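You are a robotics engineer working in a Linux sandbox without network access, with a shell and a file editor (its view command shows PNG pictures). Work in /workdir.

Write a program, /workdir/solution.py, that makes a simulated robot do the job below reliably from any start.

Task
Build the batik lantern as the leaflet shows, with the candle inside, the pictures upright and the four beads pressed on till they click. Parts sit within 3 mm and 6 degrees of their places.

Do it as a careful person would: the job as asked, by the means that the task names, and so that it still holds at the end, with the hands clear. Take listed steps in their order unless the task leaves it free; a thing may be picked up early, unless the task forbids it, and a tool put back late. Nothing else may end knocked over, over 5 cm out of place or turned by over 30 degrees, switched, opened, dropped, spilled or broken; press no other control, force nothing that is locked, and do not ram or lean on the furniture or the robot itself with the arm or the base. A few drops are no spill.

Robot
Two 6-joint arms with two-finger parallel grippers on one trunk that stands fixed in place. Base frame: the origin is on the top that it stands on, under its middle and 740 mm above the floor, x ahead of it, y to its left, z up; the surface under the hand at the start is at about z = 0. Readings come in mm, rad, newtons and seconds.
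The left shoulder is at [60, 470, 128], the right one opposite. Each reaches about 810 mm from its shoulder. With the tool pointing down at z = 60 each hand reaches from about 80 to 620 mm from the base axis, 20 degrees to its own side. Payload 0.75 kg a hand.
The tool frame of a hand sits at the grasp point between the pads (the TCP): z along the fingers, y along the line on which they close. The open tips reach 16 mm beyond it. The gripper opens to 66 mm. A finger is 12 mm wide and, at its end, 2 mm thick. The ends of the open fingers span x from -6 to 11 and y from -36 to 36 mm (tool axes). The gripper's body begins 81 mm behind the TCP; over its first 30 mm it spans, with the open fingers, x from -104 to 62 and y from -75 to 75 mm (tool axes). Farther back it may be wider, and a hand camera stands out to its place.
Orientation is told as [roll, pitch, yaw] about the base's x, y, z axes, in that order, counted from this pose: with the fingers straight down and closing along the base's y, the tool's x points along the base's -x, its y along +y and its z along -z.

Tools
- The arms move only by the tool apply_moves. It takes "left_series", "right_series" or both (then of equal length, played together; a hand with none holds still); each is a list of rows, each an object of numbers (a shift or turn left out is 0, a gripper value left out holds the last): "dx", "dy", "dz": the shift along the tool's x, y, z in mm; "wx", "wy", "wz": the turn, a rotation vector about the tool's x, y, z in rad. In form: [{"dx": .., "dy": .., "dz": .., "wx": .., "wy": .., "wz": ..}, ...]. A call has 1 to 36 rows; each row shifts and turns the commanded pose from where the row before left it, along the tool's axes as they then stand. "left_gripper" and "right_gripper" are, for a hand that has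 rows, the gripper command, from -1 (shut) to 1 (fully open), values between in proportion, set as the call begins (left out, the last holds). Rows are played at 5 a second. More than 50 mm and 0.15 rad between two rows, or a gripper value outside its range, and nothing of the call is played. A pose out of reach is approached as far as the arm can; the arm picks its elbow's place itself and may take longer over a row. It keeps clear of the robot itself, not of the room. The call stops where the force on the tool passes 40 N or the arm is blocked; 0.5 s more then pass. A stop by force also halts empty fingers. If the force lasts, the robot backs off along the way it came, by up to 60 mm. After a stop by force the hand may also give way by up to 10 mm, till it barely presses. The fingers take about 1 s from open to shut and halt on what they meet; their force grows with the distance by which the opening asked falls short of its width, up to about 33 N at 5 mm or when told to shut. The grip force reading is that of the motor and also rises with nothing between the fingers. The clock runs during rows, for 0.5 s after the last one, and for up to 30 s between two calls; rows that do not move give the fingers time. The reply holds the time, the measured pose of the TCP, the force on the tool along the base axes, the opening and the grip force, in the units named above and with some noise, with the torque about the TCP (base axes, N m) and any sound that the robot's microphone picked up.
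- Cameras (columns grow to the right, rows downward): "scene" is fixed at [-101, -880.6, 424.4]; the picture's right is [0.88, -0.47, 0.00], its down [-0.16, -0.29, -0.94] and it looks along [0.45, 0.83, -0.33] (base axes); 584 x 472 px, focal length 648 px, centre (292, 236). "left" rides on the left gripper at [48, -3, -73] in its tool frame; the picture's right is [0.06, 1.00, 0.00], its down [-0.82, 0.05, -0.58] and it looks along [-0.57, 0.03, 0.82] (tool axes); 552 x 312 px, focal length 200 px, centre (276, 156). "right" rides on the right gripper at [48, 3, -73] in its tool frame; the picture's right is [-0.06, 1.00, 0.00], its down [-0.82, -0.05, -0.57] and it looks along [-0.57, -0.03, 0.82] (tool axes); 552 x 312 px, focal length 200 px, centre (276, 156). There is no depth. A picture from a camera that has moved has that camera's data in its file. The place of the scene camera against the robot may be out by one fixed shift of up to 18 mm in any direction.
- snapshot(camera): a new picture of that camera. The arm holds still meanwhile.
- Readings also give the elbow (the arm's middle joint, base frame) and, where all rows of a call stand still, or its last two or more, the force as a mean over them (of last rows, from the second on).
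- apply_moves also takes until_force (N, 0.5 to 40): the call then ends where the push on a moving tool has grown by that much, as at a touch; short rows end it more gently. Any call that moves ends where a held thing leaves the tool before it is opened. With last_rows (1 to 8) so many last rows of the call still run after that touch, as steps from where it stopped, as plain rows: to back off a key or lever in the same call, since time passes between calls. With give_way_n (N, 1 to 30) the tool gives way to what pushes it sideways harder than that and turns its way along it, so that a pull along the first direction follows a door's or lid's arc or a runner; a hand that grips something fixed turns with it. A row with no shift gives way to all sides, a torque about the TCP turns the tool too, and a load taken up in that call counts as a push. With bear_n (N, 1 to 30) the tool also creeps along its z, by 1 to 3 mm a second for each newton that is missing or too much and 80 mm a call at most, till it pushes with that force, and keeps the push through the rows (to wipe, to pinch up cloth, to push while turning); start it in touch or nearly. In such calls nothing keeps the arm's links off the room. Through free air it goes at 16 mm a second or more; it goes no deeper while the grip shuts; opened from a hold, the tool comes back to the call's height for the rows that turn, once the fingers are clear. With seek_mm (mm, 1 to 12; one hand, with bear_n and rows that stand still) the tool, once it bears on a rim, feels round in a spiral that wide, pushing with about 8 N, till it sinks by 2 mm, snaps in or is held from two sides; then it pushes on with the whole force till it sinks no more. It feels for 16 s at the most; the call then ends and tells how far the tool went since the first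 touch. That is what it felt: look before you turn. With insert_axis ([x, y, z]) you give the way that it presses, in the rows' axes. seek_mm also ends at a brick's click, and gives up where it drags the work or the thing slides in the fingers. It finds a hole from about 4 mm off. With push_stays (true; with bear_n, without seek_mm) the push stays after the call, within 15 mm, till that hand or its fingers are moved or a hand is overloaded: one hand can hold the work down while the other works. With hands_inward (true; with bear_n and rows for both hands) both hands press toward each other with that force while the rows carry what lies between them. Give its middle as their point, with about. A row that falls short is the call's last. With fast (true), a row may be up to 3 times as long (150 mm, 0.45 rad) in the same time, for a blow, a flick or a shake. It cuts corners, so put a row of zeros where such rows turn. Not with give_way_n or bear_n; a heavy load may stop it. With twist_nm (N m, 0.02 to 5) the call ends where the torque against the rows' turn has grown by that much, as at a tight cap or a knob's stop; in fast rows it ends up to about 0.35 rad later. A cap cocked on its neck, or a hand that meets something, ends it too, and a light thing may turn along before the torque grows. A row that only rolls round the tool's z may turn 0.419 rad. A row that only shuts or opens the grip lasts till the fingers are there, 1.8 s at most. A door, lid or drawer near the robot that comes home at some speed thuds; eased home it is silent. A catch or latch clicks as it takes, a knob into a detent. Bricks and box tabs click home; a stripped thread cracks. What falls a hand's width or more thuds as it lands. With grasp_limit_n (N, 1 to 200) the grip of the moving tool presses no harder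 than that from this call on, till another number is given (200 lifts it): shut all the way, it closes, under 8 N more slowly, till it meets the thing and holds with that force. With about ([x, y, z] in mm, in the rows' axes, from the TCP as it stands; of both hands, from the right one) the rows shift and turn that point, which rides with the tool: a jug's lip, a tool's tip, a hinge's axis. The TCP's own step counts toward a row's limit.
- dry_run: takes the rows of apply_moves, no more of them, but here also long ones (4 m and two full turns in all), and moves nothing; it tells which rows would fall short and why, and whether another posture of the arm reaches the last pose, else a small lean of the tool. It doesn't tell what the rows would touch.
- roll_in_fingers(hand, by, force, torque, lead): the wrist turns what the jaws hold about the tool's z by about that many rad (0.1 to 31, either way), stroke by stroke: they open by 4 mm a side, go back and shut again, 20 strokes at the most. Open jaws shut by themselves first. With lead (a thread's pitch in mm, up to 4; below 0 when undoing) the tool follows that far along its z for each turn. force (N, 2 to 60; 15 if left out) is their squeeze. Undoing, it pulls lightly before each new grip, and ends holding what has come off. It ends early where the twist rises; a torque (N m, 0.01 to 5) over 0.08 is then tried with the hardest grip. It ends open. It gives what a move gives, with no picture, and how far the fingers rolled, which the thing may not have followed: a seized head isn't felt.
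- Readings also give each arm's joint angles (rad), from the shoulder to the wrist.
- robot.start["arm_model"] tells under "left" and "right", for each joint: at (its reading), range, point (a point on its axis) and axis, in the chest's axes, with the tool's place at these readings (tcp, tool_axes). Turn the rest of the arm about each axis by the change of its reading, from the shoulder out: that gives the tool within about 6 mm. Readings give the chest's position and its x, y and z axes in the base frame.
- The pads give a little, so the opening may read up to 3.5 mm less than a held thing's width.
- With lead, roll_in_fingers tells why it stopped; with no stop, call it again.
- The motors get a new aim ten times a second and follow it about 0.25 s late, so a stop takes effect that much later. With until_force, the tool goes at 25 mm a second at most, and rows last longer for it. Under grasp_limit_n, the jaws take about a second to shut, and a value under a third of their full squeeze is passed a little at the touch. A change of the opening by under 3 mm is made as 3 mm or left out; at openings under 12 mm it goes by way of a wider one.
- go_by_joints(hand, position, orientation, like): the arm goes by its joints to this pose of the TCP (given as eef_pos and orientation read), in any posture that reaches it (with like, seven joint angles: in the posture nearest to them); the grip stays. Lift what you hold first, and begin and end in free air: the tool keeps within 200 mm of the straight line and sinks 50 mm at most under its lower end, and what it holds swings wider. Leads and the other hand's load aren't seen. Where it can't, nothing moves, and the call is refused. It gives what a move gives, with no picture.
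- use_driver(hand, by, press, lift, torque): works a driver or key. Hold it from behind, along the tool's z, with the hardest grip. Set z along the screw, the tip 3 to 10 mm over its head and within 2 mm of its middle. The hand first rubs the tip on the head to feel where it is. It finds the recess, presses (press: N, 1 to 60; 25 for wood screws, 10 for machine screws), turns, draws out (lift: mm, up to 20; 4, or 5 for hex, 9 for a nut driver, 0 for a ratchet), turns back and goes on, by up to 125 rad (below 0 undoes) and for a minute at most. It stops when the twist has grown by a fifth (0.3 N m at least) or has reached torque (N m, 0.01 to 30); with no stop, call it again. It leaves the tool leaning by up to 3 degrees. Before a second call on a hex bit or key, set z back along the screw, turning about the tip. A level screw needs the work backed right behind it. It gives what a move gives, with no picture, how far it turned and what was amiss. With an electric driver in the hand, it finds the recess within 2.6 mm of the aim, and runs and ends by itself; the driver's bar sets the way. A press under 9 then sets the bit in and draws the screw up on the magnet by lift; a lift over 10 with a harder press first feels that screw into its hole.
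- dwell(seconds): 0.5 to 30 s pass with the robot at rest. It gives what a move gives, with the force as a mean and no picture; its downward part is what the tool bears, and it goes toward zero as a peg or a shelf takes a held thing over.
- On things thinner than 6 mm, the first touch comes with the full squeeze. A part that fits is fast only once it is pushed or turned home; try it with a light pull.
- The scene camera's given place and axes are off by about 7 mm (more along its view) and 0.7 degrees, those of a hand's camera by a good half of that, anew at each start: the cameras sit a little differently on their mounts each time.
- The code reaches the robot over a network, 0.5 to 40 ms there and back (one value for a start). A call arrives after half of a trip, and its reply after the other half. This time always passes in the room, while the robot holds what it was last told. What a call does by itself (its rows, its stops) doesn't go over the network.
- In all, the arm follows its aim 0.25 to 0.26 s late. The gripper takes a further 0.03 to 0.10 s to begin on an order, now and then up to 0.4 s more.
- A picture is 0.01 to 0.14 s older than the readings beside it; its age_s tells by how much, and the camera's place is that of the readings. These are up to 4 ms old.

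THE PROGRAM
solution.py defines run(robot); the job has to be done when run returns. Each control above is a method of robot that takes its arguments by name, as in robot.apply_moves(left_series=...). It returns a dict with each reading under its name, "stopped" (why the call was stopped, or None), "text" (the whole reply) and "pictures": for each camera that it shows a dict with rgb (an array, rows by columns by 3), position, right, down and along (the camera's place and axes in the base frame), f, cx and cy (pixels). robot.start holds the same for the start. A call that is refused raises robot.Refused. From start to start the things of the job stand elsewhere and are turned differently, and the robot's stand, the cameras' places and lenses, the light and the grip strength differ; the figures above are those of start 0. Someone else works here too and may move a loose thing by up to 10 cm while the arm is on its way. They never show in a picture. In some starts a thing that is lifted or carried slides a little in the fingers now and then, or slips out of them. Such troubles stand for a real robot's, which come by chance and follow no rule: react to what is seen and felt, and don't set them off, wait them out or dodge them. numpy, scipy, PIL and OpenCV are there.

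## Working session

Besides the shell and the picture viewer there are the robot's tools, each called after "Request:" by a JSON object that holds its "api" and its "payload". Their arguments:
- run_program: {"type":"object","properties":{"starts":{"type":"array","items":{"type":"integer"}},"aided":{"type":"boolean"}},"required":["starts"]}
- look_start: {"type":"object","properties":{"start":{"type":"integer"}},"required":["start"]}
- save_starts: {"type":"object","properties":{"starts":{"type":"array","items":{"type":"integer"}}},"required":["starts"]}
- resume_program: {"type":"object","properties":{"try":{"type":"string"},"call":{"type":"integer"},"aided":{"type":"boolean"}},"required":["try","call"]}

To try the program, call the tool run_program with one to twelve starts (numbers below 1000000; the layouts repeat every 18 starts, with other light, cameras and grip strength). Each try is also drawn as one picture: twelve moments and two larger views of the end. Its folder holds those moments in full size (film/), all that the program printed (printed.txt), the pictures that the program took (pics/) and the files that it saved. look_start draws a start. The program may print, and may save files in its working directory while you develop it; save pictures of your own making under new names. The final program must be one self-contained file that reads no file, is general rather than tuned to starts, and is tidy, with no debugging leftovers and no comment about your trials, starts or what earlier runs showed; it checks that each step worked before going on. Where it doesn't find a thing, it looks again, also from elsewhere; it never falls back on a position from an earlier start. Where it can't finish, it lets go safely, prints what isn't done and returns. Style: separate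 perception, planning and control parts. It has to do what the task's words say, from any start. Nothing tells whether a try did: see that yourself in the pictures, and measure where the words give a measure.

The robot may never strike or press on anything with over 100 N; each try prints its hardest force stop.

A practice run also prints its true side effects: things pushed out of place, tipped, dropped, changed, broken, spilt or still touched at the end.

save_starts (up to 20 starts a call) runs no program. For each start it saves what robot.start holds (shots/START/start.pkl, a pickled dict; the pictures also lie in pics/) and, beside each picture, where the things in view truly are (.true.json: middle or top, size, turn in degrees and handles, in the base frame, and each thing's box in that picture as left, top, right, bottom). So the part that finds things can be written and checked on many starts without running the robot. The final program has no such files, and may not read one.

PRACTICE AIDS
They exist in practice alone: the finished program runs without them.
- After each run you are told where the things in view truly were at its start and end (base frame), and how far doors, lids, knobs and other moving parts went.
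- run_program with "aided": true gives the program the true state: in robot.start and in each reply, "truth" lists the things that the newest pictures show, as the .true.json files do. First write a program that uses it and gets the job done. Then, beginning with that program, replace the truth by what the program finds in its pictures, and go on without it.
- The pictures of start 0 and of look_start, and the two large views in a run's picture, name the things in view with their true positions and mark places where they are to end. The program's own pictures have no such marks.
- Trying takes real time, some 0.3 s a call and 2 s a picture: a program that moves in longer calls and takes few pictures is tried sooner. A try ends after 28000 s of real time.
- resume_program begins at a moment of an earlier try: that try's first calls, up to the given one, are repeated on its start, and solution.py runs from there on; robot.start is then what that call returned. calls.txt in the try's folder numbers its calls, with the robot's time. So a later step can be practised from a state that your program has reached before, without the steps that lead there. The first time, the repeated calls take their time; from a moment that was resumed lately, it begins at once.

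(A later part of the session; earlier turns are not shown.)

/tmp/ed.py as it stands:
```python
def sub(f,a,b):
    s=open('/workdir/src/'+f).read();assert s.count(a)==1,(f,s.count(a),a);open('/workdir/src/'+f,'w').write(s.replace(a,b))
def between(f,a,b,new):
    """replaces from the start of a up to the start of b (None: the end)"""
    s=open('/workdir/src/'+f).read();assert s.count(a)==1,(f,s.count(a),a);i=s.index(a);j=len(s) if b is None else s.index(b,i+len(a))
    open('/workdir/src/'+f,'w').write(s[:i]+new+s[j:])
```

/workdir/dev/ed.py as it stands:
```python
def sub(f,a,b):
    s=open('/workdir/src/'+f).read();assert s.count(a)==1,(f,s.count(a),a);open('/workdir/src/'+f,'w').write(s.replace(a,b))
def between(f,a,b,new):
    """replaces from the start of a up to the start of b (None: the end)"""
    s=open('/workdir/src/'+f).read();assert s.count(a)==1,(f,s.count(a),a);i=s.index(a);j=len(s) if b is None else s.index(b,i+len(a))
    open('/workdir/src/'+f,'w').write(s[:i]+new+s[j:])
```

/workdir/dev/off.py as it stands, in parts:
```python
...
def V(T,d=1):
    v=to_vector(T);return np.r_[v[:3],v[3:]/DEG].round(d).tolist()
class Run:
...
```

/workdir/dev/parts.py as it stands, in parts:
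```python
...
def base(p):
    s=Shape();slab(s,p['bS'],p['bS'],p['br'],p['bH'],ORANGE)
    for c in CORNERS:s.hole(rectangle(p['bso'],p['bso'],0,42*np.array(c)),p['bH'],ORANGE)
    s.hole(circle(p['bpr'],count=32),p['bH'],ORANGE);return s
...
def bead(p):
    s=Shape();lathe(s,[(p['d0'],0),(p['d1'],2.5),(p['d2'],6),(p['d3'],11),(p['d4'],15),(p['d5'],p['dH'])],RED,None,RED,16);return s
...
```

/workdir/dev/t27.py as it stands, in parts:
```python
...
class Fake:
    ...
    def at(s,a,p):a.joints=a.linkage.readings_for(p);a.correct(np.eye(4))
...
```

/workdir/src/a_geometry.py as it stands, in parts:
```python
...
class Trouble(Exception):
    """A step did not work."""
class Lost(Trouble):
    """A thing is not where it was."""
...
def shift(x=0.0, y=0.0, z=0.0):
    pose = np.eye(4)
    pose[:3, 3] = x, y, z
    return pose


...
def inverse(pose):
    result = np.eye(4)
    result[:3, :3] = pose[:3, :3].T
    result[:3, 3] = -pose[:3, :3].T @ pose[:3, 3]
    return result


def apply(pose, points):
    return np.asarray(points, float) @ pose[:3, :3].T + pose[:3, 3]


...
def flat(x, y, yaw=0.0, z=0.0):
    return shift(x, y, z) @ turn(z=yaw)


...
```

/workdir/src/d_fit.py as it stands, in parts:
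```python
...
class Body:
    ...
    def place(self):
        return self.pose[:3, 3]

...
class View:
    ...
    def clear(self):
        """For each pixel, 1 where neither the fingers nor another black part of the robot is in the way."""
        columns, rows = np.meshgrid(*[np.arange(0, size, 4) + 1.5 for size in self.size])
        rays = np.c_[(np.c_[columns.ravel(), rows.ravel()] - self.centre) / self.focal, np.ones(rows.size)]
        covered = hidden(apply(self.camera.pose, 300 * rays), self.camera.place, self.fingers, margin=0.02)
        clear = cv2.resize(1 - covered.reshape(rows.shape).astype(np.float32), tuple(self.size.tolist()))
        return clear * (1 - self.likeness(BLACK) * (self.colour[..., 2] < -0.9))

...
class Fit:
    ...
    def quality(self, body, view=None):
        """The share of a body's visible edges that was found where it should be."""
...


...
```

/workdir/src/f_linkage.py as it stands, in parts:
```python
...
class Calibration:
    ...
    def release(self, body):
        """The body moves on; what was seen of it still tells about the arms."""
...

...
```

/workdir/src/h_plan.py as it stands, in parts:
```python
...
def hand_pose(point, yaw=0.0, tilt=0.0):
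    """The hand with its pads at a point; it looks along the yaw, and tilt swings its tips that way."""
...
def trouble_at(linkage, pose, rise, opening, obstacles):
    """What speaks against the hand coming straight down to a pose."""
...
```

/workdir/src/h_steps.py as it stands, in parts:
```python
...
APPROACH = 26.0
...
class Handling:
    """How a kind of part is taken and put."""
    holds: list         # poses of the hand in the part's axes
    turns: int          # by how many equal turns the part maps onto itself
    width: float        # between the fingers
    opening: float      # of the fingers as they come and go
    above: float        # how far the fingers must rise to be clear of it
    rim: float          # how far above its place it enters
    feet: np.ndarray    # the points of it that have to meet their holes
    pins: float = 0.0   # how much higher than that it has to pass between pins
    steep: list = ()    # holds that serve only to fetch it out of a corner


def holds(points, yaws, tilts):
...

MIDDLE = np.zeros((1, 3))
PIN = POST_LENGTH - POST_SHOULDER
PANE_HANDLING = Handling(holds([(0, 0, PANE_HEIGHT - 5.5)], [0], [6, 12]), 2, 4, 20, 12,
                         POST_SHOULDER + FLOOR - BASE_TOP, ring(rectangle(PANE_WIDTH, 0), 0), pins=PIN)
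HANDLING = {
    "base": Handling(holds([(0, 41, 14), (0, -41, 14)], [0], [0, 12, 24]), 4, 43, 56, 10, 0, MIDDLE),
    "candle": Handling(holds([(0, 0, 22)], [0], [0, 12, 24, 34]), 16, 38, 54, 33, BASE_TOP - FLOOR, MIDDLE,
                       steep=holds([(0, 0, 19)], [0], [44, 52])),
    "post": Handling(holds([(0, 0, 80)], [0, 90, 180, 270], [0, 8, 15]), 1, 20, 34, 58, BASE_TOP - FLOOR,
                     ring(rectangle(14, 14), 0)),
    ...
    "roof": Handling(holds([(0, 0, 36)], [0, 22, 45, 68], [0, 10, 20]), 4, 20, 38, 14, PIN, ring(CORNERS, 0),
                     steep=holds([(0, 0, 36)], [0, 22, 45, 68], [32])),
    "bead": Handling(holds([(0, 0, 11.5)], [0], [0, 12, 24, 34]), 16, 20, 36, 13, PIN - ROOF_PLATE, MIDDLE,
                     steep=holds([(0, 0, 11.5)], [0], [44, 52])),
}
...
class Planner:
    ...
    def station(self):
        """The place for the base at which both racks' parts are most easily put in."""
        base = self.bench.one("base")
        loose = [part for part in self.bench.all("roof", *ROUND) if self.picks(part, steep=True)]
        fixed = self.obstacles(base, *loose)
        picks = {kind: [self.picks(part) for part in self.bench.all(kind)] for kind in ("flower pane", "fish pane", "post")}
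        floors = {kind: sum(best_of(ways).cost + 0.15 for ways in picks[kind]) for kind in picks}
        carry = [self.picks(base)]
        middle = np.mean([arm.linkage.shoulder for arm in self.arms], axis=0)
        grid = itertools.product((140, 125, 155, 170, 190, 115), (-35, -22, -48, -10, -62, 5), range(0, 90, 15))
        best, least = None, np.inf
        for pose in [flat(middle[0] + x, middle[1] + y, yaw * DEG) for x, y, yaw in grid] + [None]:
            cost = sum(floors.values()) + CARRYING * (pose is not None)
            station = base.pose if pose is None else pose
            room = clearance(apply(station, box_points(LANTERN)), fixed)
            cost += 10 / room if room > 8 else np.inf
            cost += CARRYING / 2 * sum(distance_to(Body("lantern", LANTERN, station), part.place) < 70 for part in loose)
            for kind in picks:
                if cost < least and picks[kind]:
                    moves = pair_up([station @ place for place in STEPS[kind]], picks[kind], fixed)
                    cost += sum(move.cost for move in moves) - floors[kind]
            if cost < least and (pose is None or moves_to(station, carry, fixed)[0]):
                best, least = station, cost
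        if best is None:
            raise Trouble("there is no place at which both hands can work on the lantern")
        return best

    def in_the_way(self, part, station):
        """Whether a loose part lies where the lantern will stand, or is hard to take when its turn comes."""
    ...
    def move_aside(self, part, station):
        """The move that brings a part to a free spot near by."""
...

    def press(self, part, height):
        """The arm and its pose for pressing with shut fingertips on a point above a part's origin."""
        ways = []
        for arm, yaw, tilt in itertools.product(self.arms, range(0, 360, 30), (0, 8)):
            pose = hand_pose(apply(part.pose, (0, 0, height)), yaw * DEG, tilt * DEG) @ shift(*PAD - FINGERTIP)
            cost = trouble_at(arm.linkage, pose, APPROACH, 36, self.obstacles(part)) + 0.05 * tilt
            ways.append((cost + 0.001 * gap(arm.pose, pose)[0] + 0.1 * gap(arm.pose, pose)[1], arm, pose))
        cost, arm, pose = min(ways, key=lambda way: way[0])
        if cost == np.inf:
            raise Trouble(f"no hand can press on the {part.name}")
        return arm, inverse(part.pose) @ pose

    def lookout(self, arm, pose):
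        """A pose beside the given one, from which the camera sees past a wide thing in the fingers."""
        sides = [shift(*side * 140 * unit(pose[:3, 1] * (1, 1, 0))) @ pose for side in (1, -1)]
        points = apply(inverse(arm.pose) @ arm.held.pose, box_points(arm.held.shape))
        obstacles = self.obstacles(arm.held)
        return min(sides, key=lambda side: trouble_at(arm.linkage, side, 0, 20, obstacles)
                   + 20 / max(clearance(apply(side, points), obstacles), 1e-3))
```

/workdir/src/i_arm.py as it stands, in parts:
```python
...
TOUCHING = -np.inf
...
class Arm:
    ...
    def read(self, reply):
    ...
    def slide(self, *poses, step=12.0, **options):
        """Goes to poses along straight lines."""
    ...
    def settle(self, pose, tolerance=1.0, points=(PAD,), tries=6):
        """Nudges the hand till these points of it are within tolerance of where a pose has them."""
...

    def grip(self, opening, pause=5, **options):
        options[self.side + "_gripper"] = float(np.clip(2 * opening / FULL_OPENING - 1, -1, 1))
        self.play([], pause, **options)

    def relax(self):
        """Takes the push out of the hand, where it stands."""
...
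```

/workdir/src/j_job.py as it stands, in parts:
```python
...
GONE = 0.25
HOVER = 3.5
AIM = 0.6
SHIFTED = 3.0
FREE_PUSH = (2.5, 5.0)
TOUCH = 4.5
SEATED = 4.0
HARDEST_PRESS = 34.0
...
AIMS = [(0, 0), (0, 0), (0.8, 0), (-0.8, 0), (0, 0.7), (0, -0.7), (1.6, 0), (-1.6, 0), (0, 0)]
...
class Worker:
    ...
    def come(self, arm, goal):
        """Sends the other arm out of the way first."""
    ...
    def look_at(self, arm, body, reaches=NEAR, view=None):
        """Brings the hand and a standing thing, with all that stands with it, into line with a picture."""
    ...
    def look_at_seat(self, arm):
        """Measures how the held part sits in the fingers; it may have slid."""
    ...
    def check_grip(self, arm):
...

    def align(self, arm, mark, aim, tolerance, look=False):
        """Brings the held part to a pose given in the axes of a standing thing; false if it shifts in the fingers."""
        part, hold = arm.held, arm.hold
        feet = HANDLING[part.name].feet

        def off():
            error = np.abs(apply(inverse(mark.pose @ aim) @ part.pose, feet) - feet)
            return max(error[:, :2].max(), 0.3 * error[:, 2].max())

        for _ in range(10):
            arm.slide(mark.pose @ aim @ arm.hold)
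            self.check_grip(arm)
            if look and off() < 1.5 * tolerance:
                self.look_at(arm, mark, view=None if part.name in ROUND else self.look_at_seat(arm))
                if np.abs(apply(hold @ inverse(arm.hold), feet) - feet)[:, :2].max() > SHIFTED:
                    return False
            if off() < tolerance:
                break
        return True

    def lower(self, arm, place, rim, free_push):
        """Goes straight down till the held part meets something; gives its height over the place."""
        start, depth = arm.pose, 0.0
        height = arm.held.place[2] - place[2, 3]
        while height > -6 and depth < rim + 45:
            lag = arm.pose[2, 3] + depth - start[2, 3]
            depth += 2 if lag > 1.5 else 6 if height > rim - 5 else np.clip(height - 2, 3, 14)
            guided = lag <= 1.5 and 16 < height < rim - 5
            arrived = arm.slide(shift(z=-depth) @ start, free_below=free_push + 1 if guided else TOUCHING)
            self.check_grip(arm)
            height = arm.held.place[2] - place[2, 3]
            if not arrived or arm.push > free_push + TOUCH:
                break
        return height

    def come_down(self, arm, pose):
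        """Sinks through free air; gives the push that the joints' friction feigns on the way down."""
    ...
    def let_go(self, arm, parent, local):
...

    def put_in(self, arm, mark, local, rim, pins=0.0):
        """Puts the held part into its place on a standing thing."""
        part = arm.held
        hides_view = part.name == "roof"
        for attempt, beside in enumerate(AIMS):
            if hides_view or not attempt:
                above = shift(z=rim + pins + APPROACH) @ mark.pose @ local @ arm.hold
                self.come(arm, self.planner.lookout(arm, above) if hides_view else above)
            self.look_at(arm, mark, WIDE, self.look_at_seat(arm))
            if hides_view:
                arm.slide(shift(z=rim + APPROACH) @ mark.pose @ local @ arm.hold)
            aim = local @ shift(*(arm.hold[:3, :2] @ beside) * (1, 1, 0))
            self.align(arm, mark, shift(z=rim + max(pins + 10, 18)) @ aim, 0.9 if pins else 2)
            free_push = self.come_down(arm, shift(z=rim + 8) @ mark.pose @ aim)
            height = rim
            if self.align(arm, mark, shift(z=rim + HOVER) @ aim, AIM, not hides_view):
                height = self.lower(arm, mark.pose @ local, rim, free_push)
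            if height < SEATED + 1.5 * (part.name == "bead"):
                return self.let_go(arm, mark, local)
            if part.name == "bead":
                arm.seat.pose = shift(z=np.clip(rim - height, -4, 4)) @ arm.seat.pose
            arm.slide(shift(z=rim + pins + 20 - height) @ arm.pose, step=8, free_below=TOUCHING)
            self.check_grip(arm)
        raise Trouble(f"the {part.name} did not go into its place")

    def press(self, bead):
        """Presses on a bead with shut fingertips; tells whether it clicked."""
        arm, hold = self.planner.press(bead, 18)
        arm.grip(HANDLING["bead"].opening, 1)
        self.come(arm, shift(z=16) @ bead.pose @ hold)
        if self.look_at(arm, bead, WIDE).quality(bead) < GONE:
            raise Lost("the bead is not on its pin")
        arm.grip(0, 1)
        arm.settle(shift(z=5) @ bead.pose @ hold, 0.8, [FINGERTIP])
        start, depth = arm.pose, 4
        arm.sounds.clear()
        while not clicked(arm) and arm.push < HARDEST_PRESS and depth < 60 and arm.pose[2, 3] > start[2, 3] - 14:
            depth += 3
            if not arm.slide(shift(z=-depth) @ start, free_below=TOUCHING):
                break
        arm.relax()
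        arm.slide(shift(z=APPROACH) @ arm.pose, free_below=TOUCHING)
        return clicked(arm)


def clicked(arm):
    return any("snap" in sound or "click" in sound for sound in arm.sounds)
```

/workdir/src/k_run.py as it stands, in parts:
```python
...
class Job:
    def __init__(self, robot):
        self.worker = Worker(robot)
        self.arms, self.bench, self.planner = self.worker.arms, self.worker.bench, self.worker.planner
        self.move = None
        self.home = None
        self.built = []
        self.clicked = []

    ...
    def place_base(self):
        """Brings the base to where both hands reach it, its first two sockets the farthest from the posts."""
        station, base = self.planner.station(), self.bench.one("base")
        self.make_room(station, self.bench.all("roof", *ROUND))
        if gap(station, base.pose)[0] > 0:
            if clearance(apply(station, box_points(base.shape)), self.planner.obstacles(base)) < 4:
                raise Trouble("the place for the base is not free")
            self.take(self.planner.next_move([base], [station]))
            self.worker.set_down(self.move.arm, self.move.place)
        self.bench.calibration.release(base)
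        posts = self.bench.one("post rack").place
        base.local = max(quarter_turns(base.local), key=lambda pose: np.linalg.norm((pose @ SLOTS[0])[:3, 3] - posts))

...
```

```bash
cd /workdir/dev; python - <<'EOF'
from ed import *
sub('h_steps.py','PANE_HEIGHT - 5.5','PANE_HEIGHT - 10')
sub('h_steps.py','[(0, 41, 14), (0, -41, 14)], [0], [0, 12, 24])','[(0, 41, 14), (0, -41, 14)], [0], [-12, 0, 12, 24])')
sub('h_steps.py','holds([(0, 0, 22)], [0], [0, 12, 24, 34])','holds([(0, 0, 21)], [0], [0, 12, 24, 34])')
sub('h_steps.py','steep=holds([(0, 0, 19)], [0], [44, 52])','odd=holds([(0, 0, 19)], [0], ODD_TILTS)')
sub('h_steps.py','steep=holds([(0, 0, 11.5)], [0], [44, 52])','odd=holds([(0, 0, 11.5)], [0], ODD_TILTS)')
sub('h_steps.py','steep=holds([(0, 0, 36)], [0, 22, 45, 68], [32])','odd=holds([(0, 0, 36)], [0, 22, 45, 68], [-12, 32])')
sub('h_steps.py','steep: list = ()    #','odd: list = ()      #')
sub('h_steps.py','MIDDLE = np.zeros((1, 3))\n','MIDDLE = np.zeros((1, 3))\nODD_TILTS = [-24, -12, 44, 52]\n')
s=open('../src/h_steps.py').read();open('../src/h_steps.py','w').write(s.replace('steep','odd'))
between('h_steps.py','    def press(','    def lookout(','''    def press(self, part, height):
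        """The arm and its pose for pressing with shut fingertips on a point above a part's origin."""
        point, obstacles, ways = apply(part.pose, (0, 0, height)), self.obstacles(part), []
        for arm, yaw, tilt in itertools.product(self.arms, range(0, 360, 30), (0, 8)):
            pose = hand_pose(point, yaw * DEG, tilt * DEG) @ shift(*PAD - FINGERTIP)
            stretch = np.linalg.norm(point - arm.linkage.shoulder)
            cost = trouble_at(arm.linkage, pose, APPROACH, 36, obstacles) + 0.1 * tilt + 0.008 * stretch
            ways.append((cost + 0.1 * gap(arm.pose, pose)[1], arm, pose))
        cost, arm, pose = min(ways, key=lambda way: way[0])
        if cost == np.inf:
            raise Trouble(f"no hand can press on the {part.name}")
        return arm, inverse(part.pose) @ pose

''')
between('j_job.py','    def align(','    def lower(','''    def align(self, arm, mark, aim, tolerance, look=False):
        """Brings the held part to a pose given in the axes of a standing thing; tells whether it got there."""
        part, hold = arm.held, arm.hold

        def off():
            aside, height = offset(part, mark.pose @ aim)
            return max(aside, 0.3 * height)

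        for _ in range(12):
            arm.slide(mark.pose @ aim @ arm.hold)
            self.check_grip(arm)
            if look and off() < 1.5 * tolerance:
                self.look_at(arm, mark, view=None if part.name in ROUND else self.look_at_seat(arm))
                if offset(part, arm.pose @ inverse(hold))[0] > SHIFTED:
                    return False
            if off() < tolerance:
                return True
        return False

''')
between('j_job.py','    def put_in(','def clicked(','''    def try_place(self, arm, mark, aim, rim, pins):
        """Lowers the held part toward a place on a standing thing; gives the height at which it stopped."""
        self.align(arm, mark, shift(z=rim + max(pins + 10, 18)) @ aim, 0.9 if pins else 2)
        free_push = self.come_down(arm, shift(z=rim + 8) @ mark.pose @ aim)
        if not self.align(arm, mark, shift(z=rim + HOVER) @ aim, AIM, arm.held.name != "roof"):
            return None
        return self.lower(arm, mark.pose @ aim, rim, free_push)

    def put_in(self, arm, mark, local, rim, pins=0.0):
        """Puts the held part into its place on a standing thing."""
        part, aims = arm.held, list(AIMS)
        hides_view = part.name == "roof"
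        for attempt in range(MOST_TRIES):
            if hides_view or not attempt:
                above = shift(z=rim + pins + APPROACH) @ mark.pose @ local @ arm.hold
                self.come(arm, self.planner.lookout(arm, above) if hides_view else above)
            self.look_at(arm, mark, WIDE, self.look_at_seat(arm))
            if hides_view:
                arm.slide(shift(z=rim + APPROACH) @ mark.pose @ local @ arm.hold)
            aim = local @ shift(*(arm.hold[:3, :2] @ aims[0]) * (1, 1, 0))
            height = self.try_place(arm, mark, aim, rim, pins)
            if height is not None:
                if height < SEATED + 1.5 * (part.name == "bead"):
                    return self.let_go(arm, mark, local)
                if offset(part, mark.pose @ aim)[0] < STRAYED:
                    aims = aims[1:] + aims[:1]
                if part.name == "bead":
                    arm.seat.pose = shift(z=np.clip(rim - height, -4, 4)) @ arm.seat.pose
            rise = (mark.pose @ local)[2, 3] + rim + pins + 20 - part.place[2]
            arm.slide(shift(z=rise) @ arm.pose, step=8, free_below=TOUCHING)
            self.check_grip(arm)
        raise Trouble(f"the {part.name} did not go into its place")

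    def press(self, bead):
        """Presses on a bead with shut fingertips; tells whether it clicked."""
        arm, hold = self.planner.press(bead, 18)
        arm.grip(HANDLING["bead"].opening, 1)
        self.come(arm, shift(z=16) @ bead.pose @ hold)
        if self.look_at(arm, bead, WIDE).quality(bead) < GONE:
            raise Lost("the bead is not on its pin")
        arm.grip(0, 1)
        arm.settle(shift(z=5) @ bead.pose @ hold, 0.8, [FINGERTIP])
        arm.sounds.clear()
        arm.bear(shift(z=-3.5) @ bead.pose @ hold, lambda: clicked(arm) or arm.push > HARDEST_PRESS)
        arm.slide(shift(z=APPROACH) @ arm.pose, free_below=TOUCHING)
        return clicked(arm)


def offset(part, pose):
    """How far a part's feet are beside, and above or below, where a pose has them."""
    feet = HANDLING[part.name].feet
    error = np.abs(apply(inverse(pose) @ part.pose, feet) - feet)
    return error[:, :2].max(), error[:, 2].max()


''')
sub('j_job.py','TOUCH = 4.5\n','STRAYED = 1.3\nMOST_TRIES = 12\nTOUCH = 4.5\n')
sub('i_arm.py','''    def grip(self''','''    def bear(self, pose, enough, steps=22):
        """Strives for a pose inside a thing, and so pushes harder step by step without bending aside."""
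        bias = self.bias.copy()
        for _ in range(steps):
            if enough() or not self.slide(pose):
                break
        self.bias = bias
        self.relax()

    def grip(self''')
sub('k_run.py','''        base = self.bench.one("base")
        parts =''','''        base = self.bench.one("base")
        if not self.built and np.linalg.norm(base.place - self.site) > 25:
            self.place_base()
        parts =''')
sub('k_run.py','''        self.bench.calibration.release(base)
''','''        self.bench.calibration.release(base)
        self.site = base.place
''')
sub('k_run.py','''        self.home = None
''','''        self.home = None
        self.site = None
''')
EOF
export OMP_NUM_THREADS=1 OPENBLAS_NUM_THREADS=1; python - <<'EOF'
from off import *
r=Run('028_start14');W,a,v=r.at(60);P=W.planner;S=flat(190,-24,30*DEG)
for b in W.bench.all('bead'):
    if P.in_the_way(b,S):m=P.move_aside(b,S);print(V(b.pose),m.cost,V(m.hold),V(m.place))
r=Run('028_start10');W,a,v=r.at(604);P=W.planner
for b in W.bench.all('bead'):
    if b.parent:a,h=P.press(b,18);print(V(b.pose)[:2],a.side,V(b.pose@h@TOOL_DOWN))
EOF
python t27.py 2 3 11 14
```

```text
[84.6, 350.6, 0.0, 0.0, 0.0, -0.0] 0.7043012581215072 [6.2, 0.0, 22.4, -0.0, -168.0, -0.0] [150.0, 350.0, 0.0, 0.0, 0.0, -45.0]
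[243.1, -35.1] right [239.8, -33.2, 163.0, -0.0, -0.0, 150.0]
[169.5, -77.2] right [169.5, -73.4, 162.7, 0.0, 0.0, 90.0]
[128.0, -4.2] left [131.3, -6.1, 162.5, 0.0, -0.0, -30.0]
3 57s [175. -48. -45.] 21 
11 100s [175. -35.  30.] 22 caL 2.0 t0
14 54s [185. -22. -60.] 22 beL 3.9 t52>[150. 150.]
```

```bash
cd /workdir; ls; wc -l src/*; cat dev/build.sh; cat solution.py; ls runs | tail -20
```

```text
dev
pics
runs
shots
solution.py
src
start0
v
  100 src/a_geometry.py
   85 src/b_shapes.py
  139 src/c_parts.py
  304 src/d_fit.py
   82 src/e_search.py
  137 src/f_linkage.py
  200 src/g_bench.py
  129 src/h_plan.py
  196 src/h_steps.py
  167 src/i_arm.py
  270 src/j_job.py
  130 src/k_run.py
 1939 total
#!/bin/bash
# build.sh final | dev
cd /workdir
if [ "$1" = dev ]; then cp dev/x_dev_solution.py solution.py; else
python - <<'PY'
import glob
parts=[open(f).read().strip('\n') for f in sorted(glob.glob('/workdir/src/*.py'))]
open('/workdir/solution.py','w').write('\n\n\n'.join(parts)+'\n')
PY
fi
wc -l solution.py
import sys
sys.path.insert(0,'/workdir/dev')
from harness import go as run
027_start0
027_start11
027_start2
027_start3
027_start4
027_start5
027_start7
027_start8
028_start10
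028_start11
028_start12
028_start13
028_start14
028_start15
028_start16
028_start3
028_start6
028_start7
028_start8
028_start9
```

```bash
cd /workdir; cat src/a_geometry.py src/b_shapes.py src/c_parts.py
```

```text
import contextlib
import dataclasses
import functools
import itertools

import cv2
import numpy as np
from scipy.optimize import linear_sum_assignment
from scipy.spatial import ConvexHull
from scipy.spatial.transform import Rotation


class Trouble(Exception):
    """A step did not work."""


class Lost(Trouble):
    """A thing is not where it was."""


# ======================================================================================
# Geometry: poses are 4 x 4 matrices, lengths are in mm and angles in rad.
# ======================================================================================

DEG = np.pi / 180
UP = np.array([0.0, 0.0, 1.0])
TOOL_DOWN = np.diag([-1.0, 1.0, -1.0, 1.0])


def shift(x=0.0, y=0.0, z=0.0):
    pose = np.eye(4)
    pose[:3, 3] = x, y, z
    return pose


def turn(x=0.0, y=0.0, z=0.0):
    """The pose that turns by the rotation vector (x, y, z)."""
    pose = np.eye(4)
    pose[:3, :3] = cv2.Rodrigues(np.array([x, y, z], float))[0]
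    return pose


def from_vector(v):
    return shift(*v[:3]) @ turn(*v[3:])


def to_vector(pose):
    return np.r_[pose[:3, 3], Rotation.from_matrix(pose[:3, :3]).as_rotvec()]


def inverse(pose):
    result = np.eye(4)
    result[:3, :3] = pose[:3, :3].T
    result[:3, 3] = -pose[:3, :3].T @ pose[:3, 3]
    return result


def apply(pose, points):
    return np.asarray(points, float) @ pose[:3, :3].T + pose[:3, 3]


def from_axes(axes, origin):
    pose = shift(*origin)
    pose[:3, :3] = Rotation.from_matrix(np.array(axes, float).T).as_matrix()
    return pose


def flat(x, y, yaw=0.0, z=0.0):
    return shift(x, y, z) @ turn(z=yaw)


def yaw_of(pose):
    return np.arctan2(pose[1, 0] - pose[0, 1], pose[0, 0] + pose[1, 1])


def tilt_of(pose):
    return np.arccos(np.clip(pose[2, 2], -1, 1))


def wrap(angle, period=2 * np.pi):
    return (angle + period / 2) % period - period / 2


def unit(v):
    v = np.asarray(v, float)
    return v / np.maximum(np.linalg.norm(v, axis=-1, keepdims=True), 1e-12)


def heading(angle):
    return np.array([np.cos(angle), np.sin(angle), 0.0])


def gap(a, b):
    """Distance and angle between two poses."""
    v = to_vector(inverse(a) @ b)
    return np.linalg.norm(v[:3]), np.linalg.norm(v[3:])


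def blend(a, b, share):
    return a @ from_vector(share * to_vector(inverse(a) @ b))

# ======================================================================================
# Perception, part 1: what the parts look like
# ======================================================================================

ANY, TABLE, ORANGE, BURNT, WOOD, END_GRAIN, PLY, RED, YELLOW, CREAM, PINK, BLUE, BLACK, PAPER = range(14)


def rectangle(length, width, radius=0.0, centre=(0.0, 0.0)):
    """Counter-clockwise outline, its corners rounded by radius."""
    points = []
    for k, (i, j) in enumerate([(1, 1), (-1, 1), (-1, -1), (1, -1)]):
        for angle in (k + np.linspace(0, 1, 5 if radius else 1)) * np.pi / 2:
            points.append([i * (length / 2 - radius) + radius * np.cos(angle),
                           j * (width / 2 - radius) + radius * np.sin(angle)])
    return np.array(points) + centre


def circle(radius, centre=(0.0, 0.0), count=24):
    angles = np.arange(count) * 2 * np.pi / count
    return radius * np.c_[np.cos(angles), np.sin(angles)] + centre


def ring(outline, z):
    return np.c_[outline, np.full(len(outline), float(z))]


class Shape:
    """Edges with the face to their left and right, and convex blocks that hide things."""

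    def __init__(self):
        self.rows = []
        self.blocks = []
        self.boxes = np.zeros((0, 2, 3))
        self.glossy_below = -np.inf

    def edge(self, a, b, left, right, left_stuff, right_stuff):
        sharp = left @ right < np.cos(40 * DEG) or left_stuff != right_stuff
        self.rows.append(np.r_[a, b, left, right, left_stuff, right_stuff, sharp])

    def loft(self, rings, side, top=None, bottom=None):
        """Walls through rings that rise; a cap given as None leaves out that rim."""
        rings = np.array(rings)
        after = np.roll(rings, -1, axis=1)
        normals = unit(np.cross(after[1:] - rings[:-1], rings[1:] - after[:-1]))
        sides = np.broadcast_to(side, rings.shape[1])
        for k, stuff in enumerate(sides):
            for i, band in enumerate(normals):
                if np.cross(band[k - 1], band[k]) @ (rings[i + 1, k] - rings[i, k]) > 0:
                    self.edge(rings[i, k], rings[i + 1, k], band[k - 1], band[k], sides[k - 1], stuff)
                if i:
                    self.edge(rings[i, k], after[i, k], band[k], normals[i - 1, k], stuff, stuff)
            if top is not None:
                self.edge(rings[-1, k], after[-1, k], UP, normals[-1, k], top, stuff)
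            if bottom is not None:
                self.edge(rings[0, k], after[0, k], normals[0, k], -UP, stuff, bottom)

    def hole(self, outline, z, top):
        points = ring(outline[::-1], z)
        for a, b in zip(points, np.roll(points, -1, axis=0)):
            self.edge(a, b, UP, unit(np.cross(b - a, UP)), top, ANY)

    def block(self, *rings):
        points = np.vstack(rings)
        self.blocks.append(np.unique(ConvexHull(points).equations.round(5), axis=0))
        self.boxes = np.concatenate([self.boxes, [[points.min(0), points.max(0)]]])

    def slab(self, outline, height, side, top):
        rings = ring(outline, 0), ring(outline, height)
        self.loft(rings, side, top, BURNT)
        self.block(*rings)

    def lathe(self, profile, side, top=None, bottom=None, count=20):
        rings = [ring(circle(radius, count=count), z) for radius, z in profile]
        self.loft(rings, side, top, bottom)
        self.block(*rings)

    def edges(self):
        return np.array(self.rows).reshape(-1, 15)

    def radius(self):
        """Of a ball round the origin that holds all blocks."""
        return np.linalg.norm(np.abs(self.boxes).max((0, 1)))


# Each part's origin is the middle of its underside.
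CORNERS = 42.0 * np.array([(-1, -1), (1, -1), (1, 1), (-1, 1)])
BASE_TOP = 18.0
FLOOR = 6.0
POST_SHOULDER = 116.5
POST_LENGTH = 132.5
PANE_WIDTH = 73.0
PANE_HEIGHT = 104.0
ROOF_PLATE = 6.0
POST_PLACES = [flat(x, 0, z=FLOOR) for x in (-82.5, -27.5, 27.5, 82.5)]
PANE_PLACES = [flat(x, y, z=FLOOR) for x in (-50, 50) for y in (-27, 27)]
SOCKETS = [turn(z=k * np.pi / 2) @ shift(-42, -42, FLOOR) for k in range(4)]
SLOTS = [turn(z=k * np.pi / 2) @ shift(0, -42, BASE_TOP) for k in range(4)]
PAD = np.array([3.8, 0.0, 12.0])
FINGERTIP = np.array([3.8, 0.0, 16.0])


def base_shape():
    shape = Shape()
    shape.slab(rectangle(124, 124, 8), BASE_TOP, BURNT, ORANGE)
    for outline in [circle(19.5, count=32)] + [rectangle(20.5, 20.5, centre=c) for c in CORNERS]:
        shape.hole(outline, BASE_TOP, ORANGE)
    return shape


def roof_shape():
    shape = Shape()
    shape.slab(rectangle(120, 120, 8), ROOF_PLATE, BURNT, ORANGE)
    for corner in CORNERS:
        shape.hole(circle(4.6, corner, 12), ROOF_PLATE, ORANGE)
    eaves = ring(rectangle(56, 56), 8)
    for a, b in zip(eaves, np.roll(eaves, -1, axis=0)):
        outward = unit(np.cross(b - a, UP))
        shape.edge(a, b, unit(outward + 1.3 * UP), outward, RED, ANY)
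    shape.block(eaves, ring(rectangle(16, 16), 24))
    shape.lathe([(8.5, 24), (9.9, 29), (10.1, 38.7), (7, 44)], ANY, YELLOW)
    return shape


def post_shape():
    """A post's grooves open toward its x and its y."""
    shape = Shape()
    half, slit, root = 10, 2.35, 5.1
    outline = np.array([(half, -half), (half, -slit), (root, -slit), (root, slit), (half, slit), (half, half),
                        (slit, half), (slit, root), (-slit, root), (-slit, half), (-half, half), (-half, -half)])
    sides = [WOOD, ANY, ANY, ANY, WOOD, WOOD, ANY, ANY, ANY, WOOD, WOOD, WOOD]
    shape.loft([ring(outline, 12), ring(outline, POST_SHOULDER)], sides, END_GRAIN)
    shape.loft([ring(rectangle(20, 20), 0), ring(rectangle(20, 20), 12)], WOOD, bottom=WOOD)
    shape.block(ring(outline, 0), ring(outline, POST_SHOULDER))
    shape.lathe([(4, POST_SHOULDER), (4, POST_LENGTH - 2.5), (2.5, POST_LENGTH)], ANY, END_GRAIN, count=12)
    return shape


def pane_shape(cloth):
    shape = Shape()
    outline = rectangle(PANE_WIDTH, 4)
    rings = ring(outline, 0), ring(outline, PANE_HEIGHT)
    shape.loft(rings, [WOOD, BURNT, WOOD, BURNT], BURNT, BURNT)
    shape.block(*rings)
    for side in (1, -1):
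        window = np.array([(-side * x, 2 * side, z + PANE_HEIGHT / 2) for x, z in rectangle(55, 86)])
        facing = np.array([0.0, side, 0.0])
        for a, b in zip(window, np.roll(window, -1, axis=0)):
            shape.edge(a, b, facing, facing, cloth, WOOD)
    return shape


def rack_shape(length, width, height):
    shape = Shape()
    shape.slab(rectangle(length, width, 6), height, BURNT, PLY)
    return shape


def candle_shape():
    shape = Shape()
    shape.lathe([(19, 0), (18.25, 29.1)], ANY, CREAM, ANY, 32)
    shape.block(ring(circle(4.5, count=8), 30), ring(circle(4.5, count=8), 40), [(0, 0, 49)])
    return shape


def bead_shape():
    shape = Shape()
    shape.lathe([(8.3, 0), (9.8, 4), (10.05, 11), (8.8, 15), (4.6, 18)], RED, bottom=RED, count=16)
    shape.glossy_below = 5
    return shape


def finger_shape(side):
    """The finger on one side of the shut gripper, in the tool's axes."""
    shape = Shape()
    mirror = np.array([1, side, 1])
    lines = [((16.6, 19.7, -24), (8.8, 1.7, 16)), ((8.8, -0.1, 16), (-1.2, -0.1, 16)),
             ((-1.2, -0.1, 16), (-23, 5.9, -44))]
    for line in lines:
        a, b = (mirror * line)[::side]
        facing = unit((48, 0, -73) - a)
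        shape.edge(a, b, facing, -facing, BLACK, ANY)
    tip = [(x, y, 16) for x in (-1.2, 8.8) for y in (-0.1, 1.7)]
    root = [(x, y, -50) for x in (-25.2, 21.8) for y in (6.5, 31.5)]
    knuckle = [(x, y, z) for x, z in circle(14.5, (17, -55), 12) for y in (6, 33)]
    carriage = [(x, y, -81) for x in (-27, 26) for y in (10, 33)]
    shape.block(mirror * tip, mirror * root)
    shape.block(mirror * knuckle, mirror * carriage)
    return shape


def box_shape(low, high):
    shape = Shape()
    shape.block(list(itertools.product(*zip(low, high))))
    return shape


def foot_shape(*tiers):
    """A round foot, with the radius and height of each tier, is covered by this and its turn by 45 degrees."""
    shape = Shape()
    for (radius, height), sides in itertools.product(tiers, [(2, 0.8), (0.8, 2)]):
        outline = radius * rectangle(*sides)
        shape.block(ring(outline, 0), ring(outline, height))
    return shape


SHAPES = {
    "base": base_shape(),
    "roof": roof_shape(),
    "post": post_shape(),
    "flower pane": pane_shape(PINK),
    "fish pane": pane_shape(BLUE),
    "post rack": rack_shape(210, 52, 16),
    "pane rack": rack_shape(200, 90, 24),
    "candle": candle_shape(),
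    "bead": bead_shape(),
}
FINGERS = {side: finger_shape(side) for side in (1, -1)}
ARM_FOOT = foot_shape((102, 20), (62, 175))
POLE_FOOT = foot_shape((52, 45), (42, 105))
POLE = box_shape((-40, -32, 0), (40, 32, 900))
POLE_POSE = shift(z=70) @ turn(y=-27 * DEG)
```

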